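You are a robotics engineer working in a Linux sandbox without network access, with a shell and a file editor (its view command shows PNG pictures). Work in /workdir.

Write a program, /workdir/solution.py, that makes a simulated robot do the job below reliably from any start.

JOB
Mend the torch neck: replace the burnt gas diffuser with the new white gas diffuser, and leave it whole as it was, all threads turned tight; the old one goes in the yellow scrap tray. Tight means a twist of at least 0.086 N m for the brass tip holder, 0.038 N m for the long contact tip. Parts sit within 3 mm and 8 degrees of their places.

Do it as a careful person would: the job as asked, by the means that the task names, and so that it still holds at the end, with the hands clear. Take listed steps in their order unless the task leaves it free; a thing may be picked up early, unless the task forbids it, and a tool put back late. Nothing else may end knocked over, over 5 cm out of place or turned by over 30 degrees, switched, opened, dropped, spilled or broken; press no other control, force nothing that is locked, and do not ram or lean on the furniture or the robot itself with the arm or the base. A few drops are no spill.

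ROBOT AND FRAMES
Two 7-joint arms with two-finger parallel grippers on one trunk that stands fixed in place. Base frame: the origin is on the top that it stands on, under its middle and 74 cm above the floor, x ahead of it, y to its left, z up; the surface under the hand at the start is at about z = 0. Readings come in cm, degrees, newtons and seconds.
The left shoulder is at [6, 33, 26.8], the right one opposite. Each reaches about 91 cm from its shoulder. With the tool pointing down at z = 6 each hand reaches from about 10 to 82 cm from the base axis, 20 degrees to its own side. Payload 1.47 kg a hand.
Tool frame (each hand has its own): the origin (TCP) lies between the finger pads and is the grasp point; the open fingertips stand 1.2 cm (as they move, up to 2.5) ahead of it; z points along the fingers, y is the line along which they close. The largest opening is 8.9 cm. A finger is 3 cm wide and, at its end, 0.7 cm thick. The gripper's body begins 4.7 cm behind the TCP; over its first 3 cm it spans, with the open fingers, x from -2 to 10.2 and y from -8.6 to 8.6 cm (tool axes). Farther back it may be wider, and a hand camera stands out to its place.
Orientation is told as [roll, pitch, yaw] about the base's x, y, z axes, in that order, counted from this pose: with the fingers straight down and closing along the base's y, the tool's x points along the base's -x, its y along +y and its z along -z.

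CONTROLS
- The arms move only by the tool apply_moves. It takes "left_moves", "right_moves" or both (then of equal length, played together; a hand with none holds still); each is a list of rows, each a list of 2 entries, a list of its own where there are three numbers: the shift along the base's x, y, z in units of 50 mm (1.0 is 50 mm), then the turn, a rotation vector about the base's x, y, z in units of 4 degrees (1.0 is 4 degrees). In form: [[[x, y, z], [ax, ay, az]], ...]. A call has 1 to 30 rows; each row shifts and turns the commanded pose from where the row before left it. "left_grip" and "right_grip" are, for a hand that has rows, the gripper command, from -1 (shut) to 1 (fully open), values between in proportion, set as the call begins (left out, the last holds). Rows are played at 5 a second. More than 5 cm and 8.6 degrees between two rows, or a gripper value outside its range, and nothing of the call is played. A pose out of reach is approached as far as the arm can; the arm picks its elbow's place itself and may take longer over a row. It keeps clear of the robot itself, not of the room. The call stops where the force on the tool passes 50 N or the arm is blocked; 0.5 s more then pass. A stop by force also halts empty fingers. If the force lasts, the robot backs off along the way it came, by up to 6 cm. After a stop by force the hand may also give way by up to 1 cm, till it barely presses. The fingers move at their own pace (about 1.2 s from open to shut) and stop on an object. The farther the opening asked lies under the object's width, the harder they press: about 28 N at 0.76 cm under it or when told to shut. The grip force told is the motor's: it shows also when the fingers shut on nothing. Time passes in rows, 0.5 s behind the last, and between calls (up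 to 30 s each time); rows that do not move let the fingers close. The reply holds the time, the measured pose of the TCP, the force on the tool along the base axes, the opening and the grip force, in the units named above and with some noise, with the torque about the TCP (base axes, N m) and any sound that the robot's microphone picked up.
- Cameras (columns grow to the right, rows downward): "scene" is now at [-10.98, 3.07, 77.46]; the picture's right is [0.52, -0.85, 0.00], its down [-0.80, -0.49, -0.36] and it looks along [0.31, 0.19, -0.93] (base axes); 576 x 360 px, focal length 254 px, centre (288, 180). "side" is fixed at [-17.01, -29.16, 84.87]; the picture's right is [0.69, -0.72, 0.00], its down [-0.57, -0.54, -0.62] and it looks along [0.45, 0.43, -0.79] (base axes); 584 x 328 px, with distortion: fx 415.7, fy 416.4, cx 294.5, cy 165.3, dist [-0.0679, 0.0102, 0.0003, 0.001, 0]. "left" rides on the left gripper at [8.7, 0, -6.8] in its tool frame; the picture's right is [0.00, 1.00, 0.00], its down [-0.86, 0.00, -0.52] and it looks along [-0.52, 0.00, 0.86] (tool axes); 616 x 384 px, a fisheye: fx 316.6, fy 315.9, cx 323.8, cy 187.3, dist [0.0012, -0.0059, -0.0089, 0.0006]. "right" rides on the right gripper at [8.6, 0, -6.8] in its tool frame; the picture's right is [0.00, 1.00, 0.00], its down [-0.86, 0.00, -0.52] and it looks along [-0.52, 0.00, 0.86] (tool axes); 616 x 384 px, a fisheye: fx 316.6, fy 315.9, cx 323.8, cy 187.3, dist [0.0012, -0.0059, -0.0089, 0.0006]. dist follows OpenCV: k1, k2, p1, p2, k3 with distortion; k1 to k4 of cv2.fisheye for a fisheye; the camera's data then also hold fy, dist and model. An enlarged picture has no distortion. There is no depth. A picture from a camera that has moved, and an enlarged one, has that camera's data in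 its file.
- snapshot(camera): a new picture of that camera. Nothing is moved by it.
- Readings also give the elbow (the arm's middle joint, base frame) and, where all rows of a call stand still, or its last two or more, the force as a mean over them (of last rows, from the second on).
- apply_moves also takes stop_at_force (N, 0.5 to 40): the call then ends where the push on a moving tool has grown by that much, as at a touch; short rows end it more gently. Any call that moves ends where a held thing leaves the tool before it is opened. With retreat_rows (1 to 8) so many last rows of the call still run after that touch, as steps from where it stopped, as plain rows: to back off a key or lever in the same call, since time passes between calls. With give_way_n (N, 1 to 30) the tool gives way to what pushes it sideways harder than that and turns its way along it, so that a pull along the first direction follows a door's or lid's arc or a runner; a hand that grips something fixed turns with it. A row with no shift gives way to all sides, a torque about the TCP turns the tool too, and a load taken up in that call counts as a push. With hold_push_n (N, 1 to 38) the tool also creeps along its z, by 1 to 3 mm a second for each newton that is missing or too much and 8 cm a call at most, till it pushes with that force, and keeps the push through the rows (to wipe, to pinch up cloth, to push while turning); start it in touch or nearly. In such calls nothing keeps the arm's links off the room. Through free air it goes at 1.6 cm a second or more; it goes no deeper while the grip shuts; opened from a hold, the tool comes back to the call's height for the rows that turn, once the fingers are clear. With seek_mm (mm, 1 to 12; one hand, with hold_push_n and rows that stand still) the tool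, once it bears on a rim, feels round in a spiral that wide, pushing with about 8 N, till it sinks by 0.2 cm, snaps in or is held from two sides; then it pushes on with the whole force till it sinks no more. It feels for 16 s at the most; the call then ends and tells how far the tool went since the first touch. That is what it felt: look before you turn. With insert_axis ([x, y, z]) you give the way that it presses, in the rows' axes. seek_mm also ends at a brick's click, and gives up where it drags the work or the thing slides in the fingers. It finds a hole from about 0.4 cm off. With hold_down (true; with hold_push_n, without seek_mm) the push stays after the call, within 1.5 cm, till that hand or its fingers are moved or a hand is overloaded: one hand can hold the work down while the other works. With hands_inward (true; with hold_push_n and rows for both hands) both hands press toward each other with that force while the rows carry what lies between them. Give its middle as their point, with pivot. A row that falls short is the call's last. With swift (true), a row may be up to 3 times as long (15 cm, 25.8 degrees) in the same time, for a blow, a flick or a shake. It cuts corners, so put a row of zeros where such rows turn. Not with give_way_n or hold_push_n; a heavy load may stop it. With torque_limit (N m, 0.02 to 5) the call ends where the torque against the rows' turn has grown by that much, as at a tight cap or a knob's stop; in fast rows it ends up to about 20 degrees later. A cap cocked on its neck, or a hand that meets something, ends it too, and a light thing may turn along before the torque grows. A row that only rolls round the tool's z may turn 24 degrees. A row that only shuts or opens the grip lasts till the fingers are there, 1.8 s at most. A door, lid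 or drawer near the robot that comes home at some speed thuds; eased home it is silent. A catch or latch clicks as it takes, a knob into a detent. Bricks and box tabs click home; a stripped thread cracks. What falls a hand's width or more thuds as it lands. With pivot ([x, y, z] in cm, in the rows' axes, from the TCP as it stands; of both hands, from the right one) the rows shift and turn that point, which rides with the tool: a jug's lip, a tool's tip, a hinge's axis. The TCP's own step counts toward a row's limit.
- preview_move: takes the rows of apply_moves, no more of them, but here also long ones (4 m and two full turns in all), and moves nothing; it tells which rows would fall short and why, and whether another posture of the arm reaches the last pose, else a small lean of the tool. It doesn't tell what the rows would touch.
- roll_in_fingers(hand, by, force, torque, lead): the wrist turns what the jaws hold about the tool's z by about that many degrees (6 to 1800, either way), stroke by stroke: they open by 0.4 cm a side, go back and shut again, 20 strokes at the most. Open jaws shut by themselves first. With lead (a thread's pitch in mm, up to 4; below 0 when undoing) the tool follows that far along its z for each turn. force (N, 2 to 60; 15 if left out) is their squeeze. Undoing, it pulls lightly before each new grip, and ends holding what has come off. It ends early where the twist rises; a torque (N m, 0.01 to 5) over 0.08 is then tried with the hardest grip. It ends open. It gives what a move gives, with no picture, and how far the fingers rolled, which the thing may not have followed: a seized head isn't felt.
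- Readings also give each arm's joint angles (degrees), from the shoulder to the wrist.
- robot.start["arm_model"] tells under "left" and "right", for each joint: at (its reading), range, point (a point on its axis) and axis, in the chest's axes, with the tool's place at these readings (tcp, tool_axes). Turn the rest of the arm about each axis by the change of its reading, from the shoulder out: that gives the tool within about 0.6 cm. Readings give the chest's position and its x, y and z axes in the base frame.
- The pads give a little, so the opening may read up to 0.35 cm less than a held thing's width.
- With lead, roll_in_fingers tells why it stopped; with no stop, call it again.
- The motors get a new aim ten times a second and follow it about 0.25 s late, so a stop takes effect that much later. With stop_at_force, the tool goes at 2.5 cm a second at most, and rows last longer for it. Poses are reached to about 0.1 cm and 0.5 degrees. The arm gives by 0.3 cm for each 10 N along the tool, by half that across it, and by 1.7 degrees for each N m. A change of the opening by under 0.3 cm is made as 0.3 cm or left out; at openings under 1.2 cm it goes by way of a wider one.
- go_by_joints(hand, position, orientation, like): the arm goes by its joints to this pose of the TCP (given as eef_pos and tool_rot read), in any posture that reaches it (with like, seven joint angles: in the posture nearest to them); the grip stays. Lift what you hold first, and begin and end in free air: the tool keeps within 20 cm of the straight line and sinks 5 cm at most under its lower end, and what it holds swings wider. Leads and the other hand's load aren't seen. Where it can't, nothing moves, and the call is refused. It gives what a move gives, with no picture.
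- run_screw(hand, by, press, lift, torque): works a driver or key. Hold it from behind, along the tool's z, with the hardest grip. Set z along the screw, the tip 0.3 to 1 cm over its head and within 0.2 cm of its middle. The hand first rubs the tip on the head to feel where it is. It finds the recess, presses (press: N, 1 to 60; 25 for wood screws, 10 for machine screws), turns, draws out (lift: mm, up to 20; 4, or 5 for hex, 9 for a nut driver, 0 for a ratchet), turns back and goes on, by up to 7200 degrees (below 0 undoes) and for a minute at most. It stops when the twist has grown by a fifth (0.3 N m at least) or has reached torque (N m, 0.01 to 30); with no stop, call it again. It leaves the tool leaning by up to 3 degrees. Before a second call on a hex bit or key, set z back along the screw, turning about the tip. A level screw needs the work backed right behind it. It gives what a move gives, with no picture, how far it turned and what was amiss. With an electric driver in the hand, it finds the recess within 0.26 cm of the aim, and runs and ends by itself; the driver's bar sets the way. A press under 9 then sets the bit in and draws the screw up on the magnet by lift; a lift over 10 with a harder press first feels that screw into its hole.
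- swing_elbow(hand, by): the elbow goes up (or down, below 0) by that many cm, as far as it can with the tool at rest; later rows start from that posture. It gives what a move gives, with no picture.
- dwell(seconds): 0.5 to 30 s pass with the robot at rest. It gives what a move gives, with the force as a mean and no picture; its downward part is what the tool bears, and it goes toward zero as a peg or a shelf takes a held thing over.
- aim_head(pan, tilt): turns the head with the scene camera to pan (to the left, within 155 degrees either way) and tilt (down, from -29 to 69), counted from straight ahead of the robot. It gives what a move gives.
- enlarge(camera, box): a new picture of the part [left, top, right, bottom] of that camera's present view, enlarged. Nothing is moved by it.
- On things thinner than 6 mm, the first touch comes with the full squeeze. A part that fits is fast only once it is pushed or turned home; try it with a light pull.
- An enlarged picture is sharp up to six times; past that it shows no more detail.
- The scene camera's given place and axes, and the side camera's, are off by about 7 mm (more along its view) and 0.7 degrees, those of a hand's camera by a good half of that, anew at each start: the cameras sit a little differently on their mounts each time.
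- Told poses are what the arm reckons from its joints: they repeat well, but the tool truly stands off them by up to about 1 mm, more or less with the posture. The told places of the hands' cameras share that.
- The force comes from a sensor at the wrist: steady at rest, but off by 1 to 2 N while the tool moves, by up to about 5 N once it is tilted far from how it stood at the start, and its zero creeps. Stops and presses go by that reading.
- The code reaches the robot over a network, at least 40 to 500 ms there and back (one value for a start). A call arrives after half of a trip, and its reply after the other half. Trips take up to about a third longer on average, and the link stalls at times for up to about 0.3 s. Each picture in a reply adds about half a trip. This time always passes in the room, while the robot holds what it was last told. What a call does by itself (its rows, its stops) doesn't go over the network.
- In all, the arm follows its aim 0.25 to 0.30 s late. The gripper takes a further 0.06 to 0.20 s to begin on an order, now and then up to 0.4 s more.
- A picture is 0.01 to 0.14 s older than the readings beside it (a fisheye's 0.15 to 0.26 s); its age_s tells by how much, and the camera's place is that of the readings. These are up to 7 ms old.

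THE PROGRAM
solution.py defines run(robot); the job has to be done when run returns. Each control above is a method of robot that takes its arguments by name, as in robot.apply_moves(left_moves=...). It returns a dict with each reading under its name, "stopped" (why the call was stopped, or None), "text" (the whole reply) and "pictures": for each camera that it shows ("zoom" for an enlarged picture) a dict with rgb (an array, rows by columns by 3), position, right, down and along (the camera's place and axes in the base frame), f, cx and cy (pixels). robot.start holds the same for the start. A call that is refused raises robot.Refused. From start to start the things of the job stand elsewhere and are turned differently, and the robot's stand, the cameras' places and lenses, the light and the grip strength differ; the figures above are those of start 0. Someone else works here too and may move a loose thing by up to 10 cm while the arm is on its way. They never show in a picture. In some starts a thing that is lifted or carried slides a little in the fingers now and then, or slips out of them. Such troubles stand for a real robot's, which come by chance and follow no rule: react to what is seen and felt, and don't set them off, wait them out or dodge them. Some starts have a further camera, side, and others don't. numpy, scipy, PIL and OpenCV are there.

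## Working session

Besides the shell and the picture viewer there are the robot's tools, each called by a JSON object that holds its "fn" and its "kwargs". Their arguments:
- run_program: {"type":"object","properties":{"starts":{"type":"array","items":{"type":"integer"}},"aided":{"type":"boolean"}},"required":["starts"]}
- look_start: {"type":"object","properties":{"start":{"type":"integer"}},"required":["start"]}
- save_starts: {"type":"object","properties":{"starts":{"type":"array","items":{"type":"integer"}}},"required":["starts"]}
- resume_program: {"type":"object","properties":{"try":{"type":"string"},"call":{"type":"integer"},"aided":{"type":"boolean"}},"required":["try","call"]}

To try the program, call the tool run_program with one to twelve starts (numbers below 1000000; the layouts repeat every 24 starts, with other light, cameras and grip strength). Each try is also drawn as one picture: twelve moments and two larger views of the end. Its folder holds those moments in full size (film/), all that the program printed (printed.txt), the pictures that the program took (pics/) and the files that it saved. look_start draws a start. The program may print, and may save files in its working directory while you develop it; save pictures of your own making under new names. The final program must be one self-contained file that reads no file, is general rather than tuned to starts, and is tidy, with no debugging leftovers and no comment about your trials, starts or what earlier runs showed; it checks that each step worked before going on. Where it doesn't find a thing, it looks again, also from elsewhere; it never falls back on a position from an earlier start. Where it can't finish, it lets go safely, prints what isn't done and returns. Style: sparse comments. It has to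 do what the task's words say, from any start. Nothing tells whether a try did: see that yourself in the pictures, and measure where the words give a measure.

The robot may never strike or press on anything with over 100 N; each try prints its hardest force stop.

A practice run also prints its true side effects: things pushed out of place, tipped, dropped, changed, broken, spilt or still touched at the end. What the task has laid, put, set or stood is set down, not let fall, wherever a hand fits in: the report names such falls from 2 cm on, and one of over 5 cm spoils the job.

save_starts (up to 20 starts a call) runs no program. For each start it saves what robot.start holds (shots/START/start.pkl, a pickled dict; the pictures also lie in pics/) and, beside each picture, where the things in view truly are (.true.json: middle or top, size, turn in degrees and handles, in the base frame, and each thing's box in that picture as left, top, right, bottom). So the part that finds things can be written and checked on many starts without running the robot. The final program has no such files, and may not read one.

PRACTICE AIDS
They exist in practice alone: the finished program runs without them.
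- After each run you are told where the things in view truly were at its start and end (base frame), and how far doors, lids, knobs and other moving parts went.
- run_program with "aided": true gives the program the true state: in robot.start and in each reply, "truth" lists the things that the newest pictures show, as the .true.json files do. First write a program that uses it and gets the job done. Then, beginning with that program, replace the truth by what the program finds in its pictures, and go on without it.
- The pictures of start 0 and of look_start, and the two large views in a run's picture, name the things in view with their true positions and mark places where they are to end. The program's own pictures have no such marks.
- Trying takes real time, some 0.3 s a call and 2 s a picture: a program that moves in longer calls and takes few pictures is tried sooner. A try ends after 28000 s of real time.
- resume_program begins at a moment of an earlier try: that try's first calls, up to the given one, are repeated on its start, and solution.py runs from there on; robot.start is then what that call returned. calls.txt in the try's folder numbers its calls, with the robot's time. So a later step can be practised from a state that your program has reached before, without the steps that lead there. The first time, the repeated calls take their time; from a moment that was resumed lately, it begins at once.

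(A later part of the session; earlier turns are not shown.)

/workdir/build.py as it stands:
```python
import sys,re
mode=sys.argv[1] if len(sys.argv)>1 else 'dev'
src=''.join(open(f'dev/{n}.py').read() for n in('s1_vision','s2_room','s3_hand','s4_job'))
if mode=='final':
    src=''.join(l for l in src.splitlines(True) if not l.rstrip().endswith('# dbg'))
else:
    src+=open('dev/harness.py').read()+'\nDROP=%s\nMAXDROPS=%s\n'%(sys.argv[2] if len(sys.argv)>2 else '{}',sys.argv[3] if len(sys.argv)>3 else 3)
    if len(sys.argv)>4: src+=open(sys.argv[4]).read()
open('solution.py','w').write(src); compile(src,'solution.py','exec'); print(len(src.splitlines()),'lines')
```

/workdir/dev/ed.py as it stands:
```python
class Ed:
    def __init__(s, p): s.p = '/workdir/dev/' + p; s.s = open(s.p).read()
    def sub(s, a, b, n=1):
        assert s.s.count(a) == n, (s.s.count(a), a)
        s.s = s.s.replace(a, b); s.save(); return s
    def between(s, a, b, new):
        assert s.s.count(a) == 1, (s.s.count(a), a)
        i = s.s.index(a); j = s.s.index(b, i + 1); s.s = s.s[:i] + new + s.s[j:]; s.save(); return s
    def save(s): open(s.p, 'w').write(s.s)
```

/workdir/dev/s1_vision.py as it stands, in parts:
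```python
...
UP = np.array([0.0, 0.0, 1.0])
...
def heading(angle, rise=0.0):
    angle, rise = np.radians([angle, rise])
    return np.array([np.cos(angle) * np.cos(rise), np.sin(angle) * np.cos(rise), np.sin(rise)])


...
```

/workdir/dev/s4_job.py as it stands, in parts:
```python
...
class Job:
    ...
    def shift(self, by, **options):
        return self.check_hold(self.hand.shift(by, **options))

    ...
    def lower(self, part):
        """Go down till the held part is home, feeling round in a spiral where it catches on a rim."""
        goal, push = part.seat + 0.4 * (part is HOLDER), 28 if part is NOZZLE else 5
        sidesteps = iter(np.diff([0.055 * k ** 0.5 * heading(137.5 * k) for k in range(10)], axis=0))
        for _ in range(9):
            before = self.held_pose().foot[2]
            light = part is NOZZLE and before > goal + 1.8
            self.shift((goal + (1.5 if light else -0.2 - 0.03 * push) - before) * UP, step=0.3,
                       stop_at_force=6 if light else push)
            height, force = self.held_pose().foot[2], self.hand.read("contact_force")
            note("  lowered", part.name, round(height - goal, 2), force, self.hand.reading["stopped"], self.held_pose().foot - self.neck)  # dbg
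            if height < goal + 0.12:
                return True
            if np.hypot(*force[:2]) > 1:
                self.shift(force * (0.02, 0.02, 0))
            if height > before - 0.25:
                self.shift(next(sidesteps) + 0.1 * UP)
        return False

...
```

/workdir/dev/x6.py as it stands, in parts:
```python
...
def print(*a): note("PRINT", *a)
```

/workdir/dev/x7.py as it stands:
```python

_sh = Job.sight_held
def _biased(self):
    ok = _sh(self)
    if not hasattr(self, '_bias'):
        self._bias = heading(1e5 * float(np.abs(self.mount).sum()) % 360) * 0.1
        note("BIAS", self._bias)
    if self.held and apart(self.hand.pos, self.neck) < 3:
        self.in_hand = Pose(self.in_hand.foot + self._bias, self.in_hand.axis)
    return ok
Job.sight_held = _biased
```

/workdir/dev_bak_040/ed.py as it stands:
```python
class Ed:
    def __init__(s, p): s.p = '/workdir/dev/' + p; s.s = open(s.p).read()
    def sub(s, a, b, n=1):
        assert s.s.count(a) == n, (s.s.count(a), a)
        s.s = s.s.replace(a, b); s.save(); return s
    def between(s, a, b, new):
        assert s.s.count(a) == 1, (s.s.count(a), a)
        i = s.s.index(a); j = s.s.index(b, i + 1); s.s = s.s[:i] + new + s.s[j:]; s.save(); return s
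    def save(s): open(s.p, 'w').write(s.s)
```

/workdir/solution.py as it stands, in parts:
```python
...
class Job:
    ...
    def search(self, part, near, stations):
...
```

{"fn": "run_program", "kwargs": {"starts": [58,59,60,61,62], "aided": true}}

```text
start 58: the program ran to its end; ended at 622 s after 323 calls; force stops 0; side effects: none; picture: runs/041_start58/film.png
truly, at the start (base frame, cm): white gas diffuser middle [25.6, 7.6, 1.9], turned -86.0 degrees; long contact tip middle [24.5, -7.0, 12.9], turned -90.0 degrees; push-on nozzle middle [24.5, -7.0, 10.5], turned -90.0 degrees; scrap tray top [22.3, -27.5, 0.4], turned -80.0 degrees; leaflet middle [48.3, -9.4, 12.8], turned -94.0 degrees; yellow scrap tray middle [22.3, -27.5, 1.4], turned -80.0 degrees; torch neck stand middle [24.5, -7.0, 5.6], turned -90.0 degrees; spares board middle [25.6, 7.6, 0.9], turned -86.0 degrees
truly, at the end (base frame, cm): white gas diffuser middle [24.4, -7.0, 8.7], turned -75.0 degrees; long contact tip middle [24.5, -7.0, 12.9], turned -43.0 degrees; push-on nozzle middle [24.5, -7.0, 10.5], turned -91.0 degrees; burnt gas diffuser middle [24.5, -26.8, 1.4], turned 124.0 degrees; scrap tray top [22.3, -27.5, 0.4], turned -80.0 degrees; torch neck stand middle [24.5, -7.0, 5.6], turned -90.0 degrees; yellow scrap tray middle [22.3, -27.5, 1.4], turned -80.0 degrees; leaflet middle [48.3, -9.4, 12.8], turned -94.0 degrees; blanket weight middle [32.4, 63.5, 2.3], turned -90.0 degrees; blanket weight middle [25.1, 64.3, 2.3], turned -90.0 degrees; spares board middle [25.6, 7.6, 0.9], turned -86.0 degrees; blanket weight middle [17.9, 63.5, 2.3], turned -90.0 degrees; weight rack middle [21.5, 72.5, 0.9], turned -90.0 degrees; blanket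 weight middle [10.6, 64.3, 2.3], turned -90.0 degrees; orange spatter blanket middle [24.5, 43.9, 2.3], its own corners [[22.6, 45.0, 0.1], [19.7, 30.6, 2.7], [24.0, 42.9, 6.7], [31.9, 59.5, 0.6]], 24% lying open
Done: the new diffuser is in the neck and the burnt one in the tray.
CHECK ok [2.2 0.7 0. ] t 622.1 pics 54 drops 0

start 59: the program ran to its end; ended at 793 s after 491 calls; force stops 0; side effects: none; picture: runs/041_start59/film.png
truly, at the start (base frame, cm): white gas diffuser middle [28.5, 7.9, 1.9], turned -94.0 degrees; long contact tip middle [24.5, -7.0, 12.9], turned -90.0 degrees; push-on nozzle middle [24.5, -7.0, 10.5], turned -90.0 degrees; scrap tray top [24.2, -24.6, 0.4], turned -108.0 degrees; leaflet middle [50.2, -4.1, 12.8], turned -86.0 degrees; spares board middle [28.5, 7.9, 0.9], turned -94.0 degrees; torch neck stand middle [24.5, -7.0, 5.6], turned -90.0 degrees; yellow scrap tray middle [24.2, -24.6, 1.4], turned -108.0 degrees
truly, at the end (base frame, cm): white gas diffuser middle [24.6, -7.0, 8.7], turned -81.0 degrees; long contact tip middle [24.5, -7.0, 12.9], turned -67.0 degrees; push-on nozzle middle [24.5, -7.0, 10.5], turned -90.0 degrees; burnt gas diffuser middle [26.0, -23.8, 1.4], turned -140.0 degrees; scrap tray top [24.2, -24.6, 0.4], turned -108.0 degrees; torch neck stand middle [24.5, -7.0, 5.6], turned -90.0 degrees; yellow scrap tray middle [24.2, -24.6, 1.4], turned -108.0 degrees; leaflet middle [50.2, -4.1, 12.8], turned -86.0 degrees; blanket weight middle [32.4, 63.5, 2.3], turned -90.0 degrees; blanket weight middle [25.1, 64.3, 2.3], turned -90.0 degrees; spares board middle [28.5, 7.9, 0.9], turned -94.0 degrees; blanket weight middle [17.9, 63.5, 2.3], turned -90.0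 degrees; weight rack middle [21.5, 72.5, 0.9], turned -90.0 degrees; blanket weight middle [10.6, 64.3, 2.3], turned -90.0 degrees; orange spatter blanket middle [24.5, 43.9, 2.3], its own corners [[22.6, 45.0, 0.1], [19.7, 30.6, 2.7], [24.0, 42.9, 6.7], [31.9, 59.5, 0.6]], 24% lying open
Trying again: the tip holder slipped out of the fingers.
Trying again: the tip holder slipped out of the fingers.
Done: the new diffuser is in the neck and the burnt one in the tray.
CHECK ok [1.8 0.8 0. ] t 792.8 pics 77 drops 0

start 60: the program ran to its end; ended at 742 s after 359 calls; force stops 0; side effects: none; picture: runs/041_start60/film.png
truly, at the start (base frame, cm): white gas diffuser middle [22.5, 21.2, 1.9], turned -101.0 degrees; long contact tip middle [24.5, 3.0, 12.9], turned -90.0 degrees; push-on nozzle middle [24.5, 3.0, 10.5], turned -90.0 degrees; scrap tray top [23.4, -13.5, 0.4], turned -111.0 degrees; leaflet middle [44.6, -0.3, 12.8], turned -98.0 degrees; spares board middle [22.5, 21.2, 0.9], turned -101.0 degrees; torch neck stand middle [24.5, 3.0, 5.6], turned -90.0 degrees; yellow scrap tray middle [23.4, -13.5, 1.4], turned -111.0 degrees; contact tip box middle [53.5, 35.0, 1.4], turned -90.0 degrees
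truly, at the end (base frame, cm): white gas diffuser middle [24.5, 3.1, 8.7], turned -81.0 degrees; long contact tip middle [24.5, 3.0, 12.9], turned -82.0 degrees; push-on nozzle middle [24.6, 3.1, 10.5], turned -82.0 degrees; burnt gas diffuser middle [23.4, -13.9, 1.4], turned -124.0 degrees; scrap tray top [23.4, -13.5, 0.4], turned -111.0 degrees; leaflet middle [44.6, -0.3, 12.8], turned -98.0 degrees; torch neck stand middle [24.5, 3.0, 5.6], turned -90.0 degrees; yellow scrap tray middle [23.4, -13.5, 1.4], turned -111.0 degrees; blanket weight middle [32.4, 73.5, 2.3], turned -90.0 degrees; blanket weight middle [25.1, 74.3, 2.3], turned -90.0 degrees; orange spatter blanket middle [24.5, 53.9, 2.3], its own corners [[22.6, 55.0, 0.1], [19.7, 40.6, 2.7], [24.0, 52.9, 6.7], [31.9, 69.5, 0.6]], 24% lying open; spares board middle [22.5, 21.1, 0.9], turned -101.0 degrees; blanket weight middle [17.9, 73.5, 2.3], turned -90.0 degrees; weight rack middle [21.5, 82.5, 0.9], turned -90.0 degrees; blanket weight middle [10.6, 74.3, 2.3], turned -90.0 degrees
Trying again: the tip holder slipped out of the fingers.
Done: the new diffuser is in the neck and the burnt one in the tray.
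CHECK ok [ 0.  -0.4  0. ] t 741.8 pics 61 drops 0

start 61: the program ran to its end; ended at 748 s after 333 calls; force stops 0; side effects: none; picture: runs/041_start61/film.png
truly, at the start (base frame, cm): white gas diffuser middle [22.1, 13.8, 1.9], turned -91.0 degrees; long contact tip middle [24.5, -2.0, 12.9], turned -90.0 degrees; push-on nozzle middle [24.5, -2.0, 10.5], turned -90.0 degrees; scrap tray top [23.3, -19.4, 0.4], turned -123.0 degrees; leaflet middle [44.4, 0.9, 12.8], turned -84.0 degrees; yellow scrap tray middle [23.3, -19.4, 1.4], turned -123.0 degrees; torch neck stand middle [24.5, -2.0, 5.6], turned -90.0 degrees; spares board middle [22.1, 13.8, 0.9], turned -91.0 degrees
truly, at the end (base frame, cm): white gas diffuser middle [24.6, -2.0, 8.7], turned -84.0 degrees; long contact tip middle [24.5, -2.0, 12.9], turned -97.0 degrees; push-on nozzle middle [24.6, -2.0, 10.5], turned -87.0 degrees; burnt gas diffuser middle [23.4, -19.4, 1.4], turned -131.0 degrees; scrap tray top [23.3, -19.4, 0.4], turned -123.0 degrees; torch neck stand middle [24.5, -2.0, 5.6], turned -90.0 degrees; yellow scrap tray middle [23.3, -19.4, 1.4], turned -123.0 degrees; leaflet middle [44.4, 0.9, 12.8], turned -84.0 degrees; blanket weight middle [32.3, 68.5, 2.3], turned -90.0 degrees; blanket weight middle [25.1, 69.3, 2.3], turned -90.0 degrees; spares board middle [22.1, 13.8, 0.9], turned -91.0 degrees; blanket weight middle [17.8, 68.5, 2.3], turned -90.0 degrees; weight rack middle [21.5, 77.5, 0.9], turned -90.0 degrees; orange spatter blanket middle [24.5, 48.9, 2.3], its own corners [[22.6, 50.0, 0.1], [19.7, 35.6, 2.7], [24.0, 47.9, 6.7], [31.9, 64.5, 0.6]], 24% lying open; blanket weight middle [10.6, 69.3, 2.3], turned -90.0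 degrees
Done: the new diffuser is in the neck and the burnt one in the tray.
CHECK ok [0.1 0.  0. ] t 747.6 pics 54 drops 0

start 62: the program ran to its end; ended at 730 s after 345 calls; force stops 0; side effects: none; picture: runs/041_start62/film.png
truly, at the start (base frame, cm): white gas diffuser middle [24.9, 17.1, 1.9], turned -66.0 degrees; long contact tip middle [24.5, -2.0, 12.9], turned -90.0 degrees; push-on nozzle middle [24.5, -2.0, 10.5], turned -90.0 degrees; scrap tray top [25.6, -24.8, 0.4], turned -88.0 degrees; leaflet middle [46.9, 0.0, 12.8], turned -99.0 degrees; yellow scrap tray middle [25.6, -24.8, 1.4], turned -88.0 degrees; torch neck stand middle [24.5, -2.0, 5.6], turned -90.0 degrees; spares board middle [24.9, 17.1, 0.9], turned -66.0 degrees; contact tip box middle [53.5, 30.0, 1.4], turned -90.0 degrees
truly, at the end (base frame, cm): white gas diffuser middle [24.5, -2.0, 8.7], turned -57.0 degrees; long contact tip middle [24.5, -2.0, 12.9], turned -50.0 degrees; push-on nozzle middle [24.5, -2.0, 10.5], turned -117.0 degrees; burnt gas diffuser middle [26.4, -24.5, 1.4], turned -146.0 degrees; scrap tray top [25.6, -24.8, 0.4], turned -88.0 degrees; torch neck stand middle [24.5, -2.0, 5.6], turned -90.0 degrees; leaflet middle [46.9, 0.0, 12.8], turned -99.0 degrees; yellow scrap tray middle [25.6, -24.8, 1.4], turned -88.0 degrees; blanket weight middle [32.3, 68.5, 2.3], turned -90.0 degrees; blanket weight middle [25.1, 69.3, 2.3], turned -90.0 degrees; blanket weight middle [17.8, 68.5, 2.3], turned -90.0 degrees; spares board middle [24.9, 17.1, 0.9], turned -66.0 degrees; weight rack middle [21.5, 77.5, 0.9], turned -90.0 degrees; orange spatter blanket middle [24.5, 48.9, 2.3], its own corners [[22.6,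 50.0, 0.1], [19.7, 35.6, 2.7], [24.0, 47.9, 6.7], [31.9, 64.5, 0.6]], 24% lying open; blanket weight middle [10.6, 69.3, 2.3], turned -90.0 degrees
Done: the new diffuser is in the neck and the burnt one in the tray.
CHECK ok [0.8 0.3 0. ] t 730.0 pics 55 drops 0
```

```bash
cd /workdir && cp final_v1.py solution.py; cat > dev/t14.py <<'E'
import glob,re,sys
for f in sorted(glob.glob(f'runs/{sys.argv[1]}_*/log.txt')):
    print(f); cur=None
    for l in open(f):
        if 'BIAS' in l: print(l.strip())
        k=re.search(r'lowered ([a-z ]+?) (-?[\d.]+) \[(.*?)\] .*\[(.*?)\]',l)
        if k:
            if cur is None: cur=1; print('\n  ',k[1],end=': ')
            p=[round(float(x)*100) for x in k[4].split()[:2]]
            print(f'{k[2]}({p[0]},{p[1]})',end=' ')
        elif 'heard' not in l: cur=None
    print()
E
python3 dev/t14.py 041 | grep -v '^$'
```

```text
runs/041_start58/log.txt
[ 14] BIAS [-0.099 -0.012  0.   ]
   new diffuser: 2.56(-6,-4) -0.01(3,-2) 
   washer: -0.01(6,6) 
   tip holder: -0.00(11,1) 
   nozzle: 1.49(0,2) -0.05(11,1) 
runs/041_start59/log.txt
[ 14] BIAS [ 0.051 -0.086  0.   ]
   new diffuser: -0.00(-5,-3) 
   washer: 0.46(1,-5) -0.02(2,-4) 
   tip holder: 0.36(2,1) 0.35(1,1) 0.38(-3,6) 0.35(5,-2) 0.40(11,6) 0.31(-9,2) 0.43(20,-5) 0.42(6,13) 0.36(3,-9) 
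   tip holder: -0.02(-7,-7) 
   nozzle: 1.53(-6,1) -0.23(3,-4) 
runs/041_start60/log.txt
[ 14] BIAS [ 0.034 -0.094  0.   ]
   new diffuser: 0.03(-4,-6) 
   washer: 0.46(-2,-5) -0.03(-1,-1) 
   tip holder: -0.00(-2,-5) 
   nozzle: 1.46(4,-2) -0.18(7,-10) 
runs/041_start61/log.txt
[ 14] BIAS [0.1   0.002 0.   ]
   new diffuser: 2.46(-6,2) -0.00(-6,4) 
   washer: 0.47(-2,2) -0.01(-2,0) 
   tip holder: 0.30(-5,3) -0.01(-5,5) 
   nozzle: 1.46(1,11) -0.11(1,10) 
runs/041_start62/log.txt
[ 14] BIAS [-0.026  0.097  0.   ]
   new diffuser: 0.01(4,6) 
   washer: -0.05(0,1) 
   tip holder: -0.05(4,7) 
   nozzle: 1.51(-2,0) -0.09(9,6) 
```

```bash
cd /workdir && for r in 59 60; do grep -B5 -A3 "Trying again" runs/041_start$r/log.txt | cut -c1-175; echo; done
```

```text
[ 39]   grasp [  0.      0.    -95.936] 2.96 [0.    0.    0.743]
[ 40]   confirm tip holder [ 0.026 -0.033  0.002] 0.99 1.00
[ 41]   confirm tip holder [-0.03   0.029 -0.007] 0.93 1.00
[ 41]   closed tip holder 1.51 [ 0.9  0.7 -0.4]
[ 41]     ['heard: thud']
[ 41] PRINT Trying again: the tip holder slipped out of the fingers.
[ 41] search tip holder [ 46.199 -36.026  12.15 ]
[ 42] slab yellow tray []
[ 42] slab spares board []
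--
[ 45]    found tip holder [46.3, -36.5, 0.8] [-0.03 -0.01  0.03] tilt 97 97
[ 45]   grasp [  0.      0.    -25.948] 2.96 [-1.07   0.521  1.963]
[ 46]   confirm tip holder [-0.072 -0.041  0.003] 0.99 1.00
[ 47]   confirm tip holder [-0.03   0.016  0.001] 0.91 0.75
[ 47]   closed tip holder 1.48 [ 1.   0.6 -0.1]
[ 47] PRINT Trying again: the tip holder slipped out of the fingers.
[ 47] UNWIND [-27.4 -32.5 -13.9 128.8  -7.5  83.  -82. ]
[ 47] search tip holder [ 50.936 -39.684   2.687]
[ 48] slab yellow tray []

[ 39]   grasp [  0.      0.    -93.155] 2.96 [0.    0.    0.743]
[ 40]   confirm tip holder [0.009 0.009 0.001] 0.96 1.00
[ 41]   confirm tip holder [-0.048  0.053 -0.   ] 0.96 1.00
[ 41]   closed tip holder 1.51 [ 0.1 -0.5  0. ]
[ 41]     ['heard: thud']
[ 41] PRINT Trying again: the tip holder slipped out of the fingers.
[ 41] search tip holder [ 34.496 -24.67   16.114]
[ 42] slab yellow tray [(array([ 23.315, -13.82 ,  68.065,   0.659]), np.float64(0.26))]
[ 42] slab spares board []
```

```bash
cd /workdir && python3 - <<'E'
import sys; sys.path.insert(0,'dev')
from ed import Ed
e=Ed('s4_job.py')
e.sub('''        sidesteps = iter(np.diff([0.055 * k ** 0.5 * heading(137.5 * k) for k in range(10)], axis=0))
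''','''        spiral = iter([self.hand.pos + 0.055 * k ** 0.5 * heading(137.5 * k) for k in range(1, 10)])
''')
e.sub('''            if np.hypot(*force[:2]) > 1:
                self.shift(force * (0.02, 0.02, 0))
            if height > before - 0.25:
                self.shift(next(sidesteps) + 0.1 * UP)
''','''            if height > before - 0.25 and np.hypot(*force[:2]) < 2.5:
                self.shift((next(spiral) - self.hand.pos) * (1, 1, 0) + 0.1 * UP)
            elif np.hypot(*force[:2]) > 1:
                self.shift(force * (0.02, 0.02, 0))
''')
E
sed -i 's/% 360) \* 0.1$/% 360) * 0.15/' dev/x7.py; grep heading dev/x7.py; python3 build.py dev "{}" 0 dev/x7.py
```

```text
        self._bias = heading(1e5 * float(np.abs(self.mount).sum()) % 360) * 0.15
1645 lines
```

{"fn": "run_program", "kwargs": {"starts": [63,64,65,71], "aided": true}}

```text
start 63: the program ran to its end; ended at 929 s after 422 calls; force stops 0; side effects: none; picture: runs/042_start63/film.png
truly, at the start (base frame, cm): white gas diffuser middle [23.4, 16.0, 1.9], turned -115.0 degrees; long contact tip middle [24.5, -2.0, 12.9], turned -90.0 degrees; push-on nozzle middle [24.5, -2.0, 10.5], turned -90.0 degrees; scrap tray top [23.3, -20.2, 0.4], turned -87.0 degrees; leaflet middle [49.8, -4.6, 12.8], turned -73.0 degrees; yellow scrap tray middle [23.3, -20.2, 1.4], turned -87.0 degrees; spares board middle [23.4, 16.0, 0.9], turned -115.0 degrees; torch neck stand middle [24.5, -2.0, 5.6], turned -90.0 degrees; contact tip box middle [53.5, 30.0, 1.4], turned -90.0 degrees; gas nozzle box middle [61.5, 30.0, 1.8], turned -90.0 degrees
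truly, at the end (base frame, cm): white gas diffuser middle [24.6, -2.0, 8.7], turned -108.0 degrees; long contact tip middle [24.5, -2.0, 12.9], turned -52.0 degrees; push-on nozzle middle [24.6, -1.9, 10.5], turned -87.0 degrees; burnt gas diffuser middle [23.9, -20.1, 1.4], turned -132.0 degrees; scrap tray top [23.3, -20.2, 0.4], turned -87.0 degrees; torch neck stand middle [24.5, -2.0, 5.6], turned -90.0 degrees; yellow scrap tray middle [23.3, -20.2, 1.4], turned -87.0 degrees; leaflet middle [49.8, -4.6, 12.8], turned -73.0 degrees; blanket weight middle [32.4, 68.5, 2.3], turned -90.0 degrees; blanket weight middle [25.1, 69.3, 2.3], turned -90.0 degrees; blanket weight middle [17.9, 68.5, 2.3], turned -90.0 degrees; spares board middle [23.4, 16.0, 0.9], turned -115.0 degrees; weight rack middle [21.5, 77.5, 0.9], turned -90.0 degrees; orange spatter blanket middle [24.5, 48.9, 2.3], its own corners [[22.6, 50.0, 0.1], [19.7, 35.6, 2.7], [24.0, 47.9, 6.7], [31.9, 64.5, 0.6]], 24% lying open; blanket weight middle [10.6, 69.3, 2.3], turned -90.0 degrees
Trying again: the new diffuser does not go on.
Done: the new diffuser is in the neck and the burnt one in the tray.
CHECK ok [0.6 0.1 0. ] t 927.7 pics 64 drops 0

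start 64: the program ran to its end; ended at 695 s after 324 calls; force stops 0; side effects: none; picture: runs/042_start64/film.png
truly, at the start (base frame, cm): white gas diffuser middle [26.1, 15.2, 1.9], turned -111.0 degrees; long contact tip middle [24.5, -2.0, 12.9], turned -90.0 degrees; push-on nozzle middle [24.5, -2.0, 10.5], turned -90.0 degrees; scrap tray top [23.0, -16.2, 0.4], turned -93.0 degrees; leaflet middle [48.9, -1.9, 12.8], turned -94.0 degrees; spares board middle [26.1, 15.2, 0.9], turned -111.0 degrees; yellow scrap tray middle [23.0, -16.2, 1.4], turned -93.0 degrees; torch neck stand middle [24.5, -2.0, 5.6], turned -90.0 degrees; contact tip box middle [53.5, 30.0, 1.4], turned -90.0 degrees; gas nozzle box middle [61.5, 30.0, 1.8], turned -90.0 degrees
truly, at the end (base frame, cm): white gas diffuser middle [24.4, -2.0, 8.7], turned -99.0 degrees; long contact tip middle [24.5, -2.0, 12.9], turned -52.0 degrees; push-on nozzle middle [24.5, -2.0, 10.5], turned -87.0 degrees; burnt gas diffuser middle [23.1, -16.3, 1.4], turned -124.0 degrees; scrap tray top [23.0, -16.2, 0.4], turned -93.0 degrees; torch neck stand middle [24.5, -2.0, 5.6], turned -90.0 degrees; yellow scrap tray middle [23.0, -16.2, 1.4], turned -93.0 degrees; leaflet middle [48.9, -1.9, 12.8], turned -94.0 degrees; blanket weight middle [32.3, 68.5, 2.3], turned -90.0 degrees; blanket weight middle [25.1, 69.3, 2.3], turned -90.0 degrees; spares board middle [26.1, 15.2, 0.9], turned -111.0 degrees; blanket weight middle [17.8, 68.5, 2.3], turned -90.0 degrees; weight rack middle [21.5, 77.5, 0.9], turned -90.0 degrees; orange spatter blanket middle [24.5, 48.9, 2.3], its own corners [[22.6, 50.0, 0.1], [19.7, 35.6, 2.7], [24.0, 47.9, 6.7], [31.9, 64.5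, 0.6]], 24% lying open; blanket weight middle [10.6, 69.3, 2.3], turned -90.0 degrees
Done: the new diffuser is in the neck and the burnt one in the tray.
CHECK ok [ 0.1 -0.1  0. ] t 694.2 pics 54 drops 0

start 65: the program ran to its end; ended at 679 s after 331 calls; force stops 0; side effects: none; picture: runs/042_start65/film.png
truly, at the start (base frame, cm): white gas diffuser middle [22.1, 12.8, 1.9], turned -94.0 degrees; long contact tip middle [24.5, -2.0, 12.9], turned -90.0 degrees; push-on nozzle middle [24.5, -2.0, 10.5], turned -90.0 degrees; scrap tray top [22.6, -19.7, 0.4], turned -99.0 degrees; leaflet middle [45.8, -5.1, 12.8], turned -80.0 degrees; spares board middle [22.1, 12.8, 0.9], turned -94.0 degrees; torch neck stand middle [24.5, -2.0, 5.6], turned -90.0 degrees; yellow scrap tray middle [22.6, -19.7, 1.4], turned -99.0 degrees; contact tip box middle [53.5, 30.0, 1.4], turned -90.0 degrees
truly, at the end (base frame, cm): white gas diffuser middle [24.5, -2.1, 8.7], turned -87.0 degrees; long contact tip middle [24.5, -2.0, 12.9], turned -51.0 degrees; push-on nozzle middle [24.5, -2.0, 10.5], turned -87.0 degrees; burnt gas diffuser middle [23.1, -19.3, 1.4], turned -130.0 degrees; scrap tray top [22.6, -19.7, 0.4], turned -99.0 degrees; torch neck stand middle [24.5, -2.0, 5.6], turned -90.0 degrees; leaflet middle [45.8, -5.1, 12.8], turned -80.0 degrees; yellow scrap tray middle [22.6, -19.7, 1.4], turned -99.0 degrees; blanket weight middle [32.3, 68.5, 2.3], turned -90.0 degrees; blanket weight middle [25.1, 69.3, 2.3], turned -90.0 degrees; spares board middle [22.1, 12.8, 0.9], turned -94.0 degrees; blanket weight middle [17.8, 68.5, 2.3], turned -90.0 degrees; weight rack middle [21.5, 77.5, 0.9], turned -90.0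 degrees; orange spatter blanket middle [24.5, 48.9, 2.3], its own corners [[22.6, 50.0, 0.1], [19.7, 35.6, 2.7], [24.0, 47.9, 6.7], [31.9, 64.5, 0.6]], 24% lying open; blanket weight middle [10.6, 69.3, 2.3], turned -90.0 degrees
Done: the new diffuser is in the neck and the burnt one in the tray.
CHECK ok [0.5 0.4 0. ] t 678.4 pics 55 drops 0

start 71: the program ran to its end; ended at 890 s after 504 calls; force stops 0; side effects: none; picture: runs/042_start71/film.png
truly, at the start (base frame, cm): white gas diffuser middle [17.0, 22.5, 1.9], turned -84.0 degrees; long contact tip middle [19.5, 8.0, 12.9], turned -90.0 degrees; push-on nozzle middle [19.5, 8.0, 10.5], turned -90.0 degrees; scrap tray top [18.6, -13.7, 0.4], turned -78.0 degrees; leaflet middle [42.9, 7.1, 12.8], turned -106.0 degrees; contact tip box middle [48.5, 40.0, 1.4], turned -90.0 degrees; spares board middle [17.0, 22.5, 0.9], turned -84.0 degrees; gas nozzle box middle [56.5, 40.0, 1.8], turned -90.0 degrees; torch neck stand middle [19.5, 8.0, 5.6], turned -90.0 degrees; drive roller box middle [64.5, 40.0, 1.6], turned -90.0 degrees
truly, at the end (base frame, cm): white gas diffuser middle [19.5, 8.1, 8.7], turned -73.0 degrees; long contact tip middle [19.5, 8.0, 12.9], turned -131.0 degrees; push-on nozzle middle [19.5, 8.1, 10.5], turned -134.0 degrees; burnt gas diffuser middle [18.6, -13.7, 1.4], turned -125.0 degrees; scrap tray top [18.6, -13.7, 0.4], turned -78.0 degrees; leaflet middle [42.9, 7.1, 12.8], turned -106.0 degrees; torch neck stand middle [19.5, 8.0, 5.6], turned -90.0 degrees; yellow scrap tray middle [18.6, -13.7, 1.4], turned -78.0 degrees; spares board middle [17.0, 22.5, 0.9], turned -84.0 degrees; blanket weight middle [27.4, 78.5, 2.3], turned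 -90.0 degrees; orange spatter blanket middle [19.5, 58.9, 2.3], its own corners [[17.6, 60.0, 0.1], [14.7, 45.6, 2.7], [19.0, 57.9, 6.7], [26.9, 74.5, 0.6]], 24% lying open; blanket weight middle [20.1, 79.3, 2.3], turned -90.0 degrees; red blanket tray middle [53.0, 75.0, 1.5], turned -90.0 degrees; blanket weight middle [12.9, 78.5, 2.3], turned -90.0 degrees
Trying again: the nozzle slipped out of the fingers.
Done: the new diffuser is in the neck and the burnt one in the tray.
CHECK ok [0. 0. 0.] t 889.3 pics 74 drops 0
```

```bash
cd /workdir && cp final_v1.py solution.py; python3 dev/t14.py 042 | grep -v '^$'
```

```text
runs/042_start63/log.txt
[ 14] BIAS [ 0.117 -0.093  0.   ]
   new diffuser: 3.34(0,-1) 3.34(1,-1) 2.58(-11,4) 2.61(-8,7) 2.61(-2,-8) 2.60(-1,0) 2.60(-3,-2) 2.59(-1,-8) 2.57(-2,-8) 
   new diffuser: 3.40(6,6) 3.40(3,10) 3.41(4,16) 2.59(-2,-5) 2.59(-2,-3) 2.62(-2,0) 2.63(-2,0) 2.60(-5,7) 2.59(2,-1) 
   new diffuser: 3.35(-1,1) 3.30(-3,0) 3.32(0,-4) 2.59(-1,-10) 2.59(-1,-10) 2.59(-2,-2) 2.60(0,-2) 2.60(-1,-10) 2.60(0,-4) 
   new diffuser: 2.43(-6,-2) -0.02(-6,-3) 
   washer: -0.06(-5,-1) 
   tip holder: 0.37(0,1) 0.35(-1,0) 0.34(-2,2) 0.35(-4,-7) 0.42(5,-9) -0.05(-13,-4) 
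   nozzle: 1.56(3,-5) -0.14(7,-6) 
runs/042_start64/log.txt
[ 14] BIAS [-0.149  0.016  0.   ]
   new diffuser: -0.01(10,0) 
   washer: 0.01(5,0) 
   tip holder: -0.03(15,1) 
   nozzle: 3.76(-2,7) 3.71(-4,4) 3.16(-2,3) 3.15(-4,2) 1.60(-1,-7) -0.06(16,1) 
runs/042_start65/log.txt
[ 14] BIAS [0.021 0.149 0.   ]
   new diffuser: 2.64(0,-5) 2.62(1,-2) 0.01(-4,6) 
   washer: 0.60(8,-2) -0.01(0,6) 
   tip holder: -0.04(2,15) 
   nozzle: 1.52(1,-1) -0.12(9,13) 
runs/042_start71/log.txt
[ 14] BIAS [ 0.088 -0.122  0.   ]
   new diffuser: 3.32(4,-3) 2.58(-2,-5) 2.54(-4,-7) 2.60(4,-2) 2.61(2,-2) 2.63(2,-4) -0.01(-7,-8) 
   washer: 0.62(2,2) 0.62(2,2) 0.63(-1,4) 0.61(2,1) 0.61(3,2) 0.61(3,2) 0.61(4,1) 0.61(3,1) 0.63(1,4) 
   washer: 0.56(9,0) 0.56(8,0) 0.58(-2,6) 0.58(10,-14) 0.58(5,4) 0.58(4,5) 0.56(12,-11) 0.57(7,0) 0.59(5,3) 
   washer: -0.02(-3,1) 
   tip holder: 0.46(4,3) 0.46(2,2) 0.40(-8,-4) 0.45(6,5) 0.45(6,4) 0.45(-9,1) 0.38(0,-7) 0.45(3,16) 0.02(-10,-12) 
   nozzle: 1.50(1,-6) -0.32(6,-12) 
```

```bash
cd /workdir && tail -3 runs/037_start50/solution.py && python3 build.py dev "$(grep '^DROP=' runs/037_start50/solution.py | tail -1 | cut -d= -f2-)" 2 && tail -2 solution.py
```

```text
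DROP={'nozzle':0.25,'tip holder':0.25,'washer':0.2,'new diffuser':0.4,'burnt diffuser':0.2,'vertical':0.3}
MAXDROPS=2
1634 lines
DROP={'nozzle':0.25,'tip holder':0.25,'washer':0.2,'new diffuser':0.4,'burnt diffuser':0.2,'vertical':0.3}
MAXDROPS=2
```

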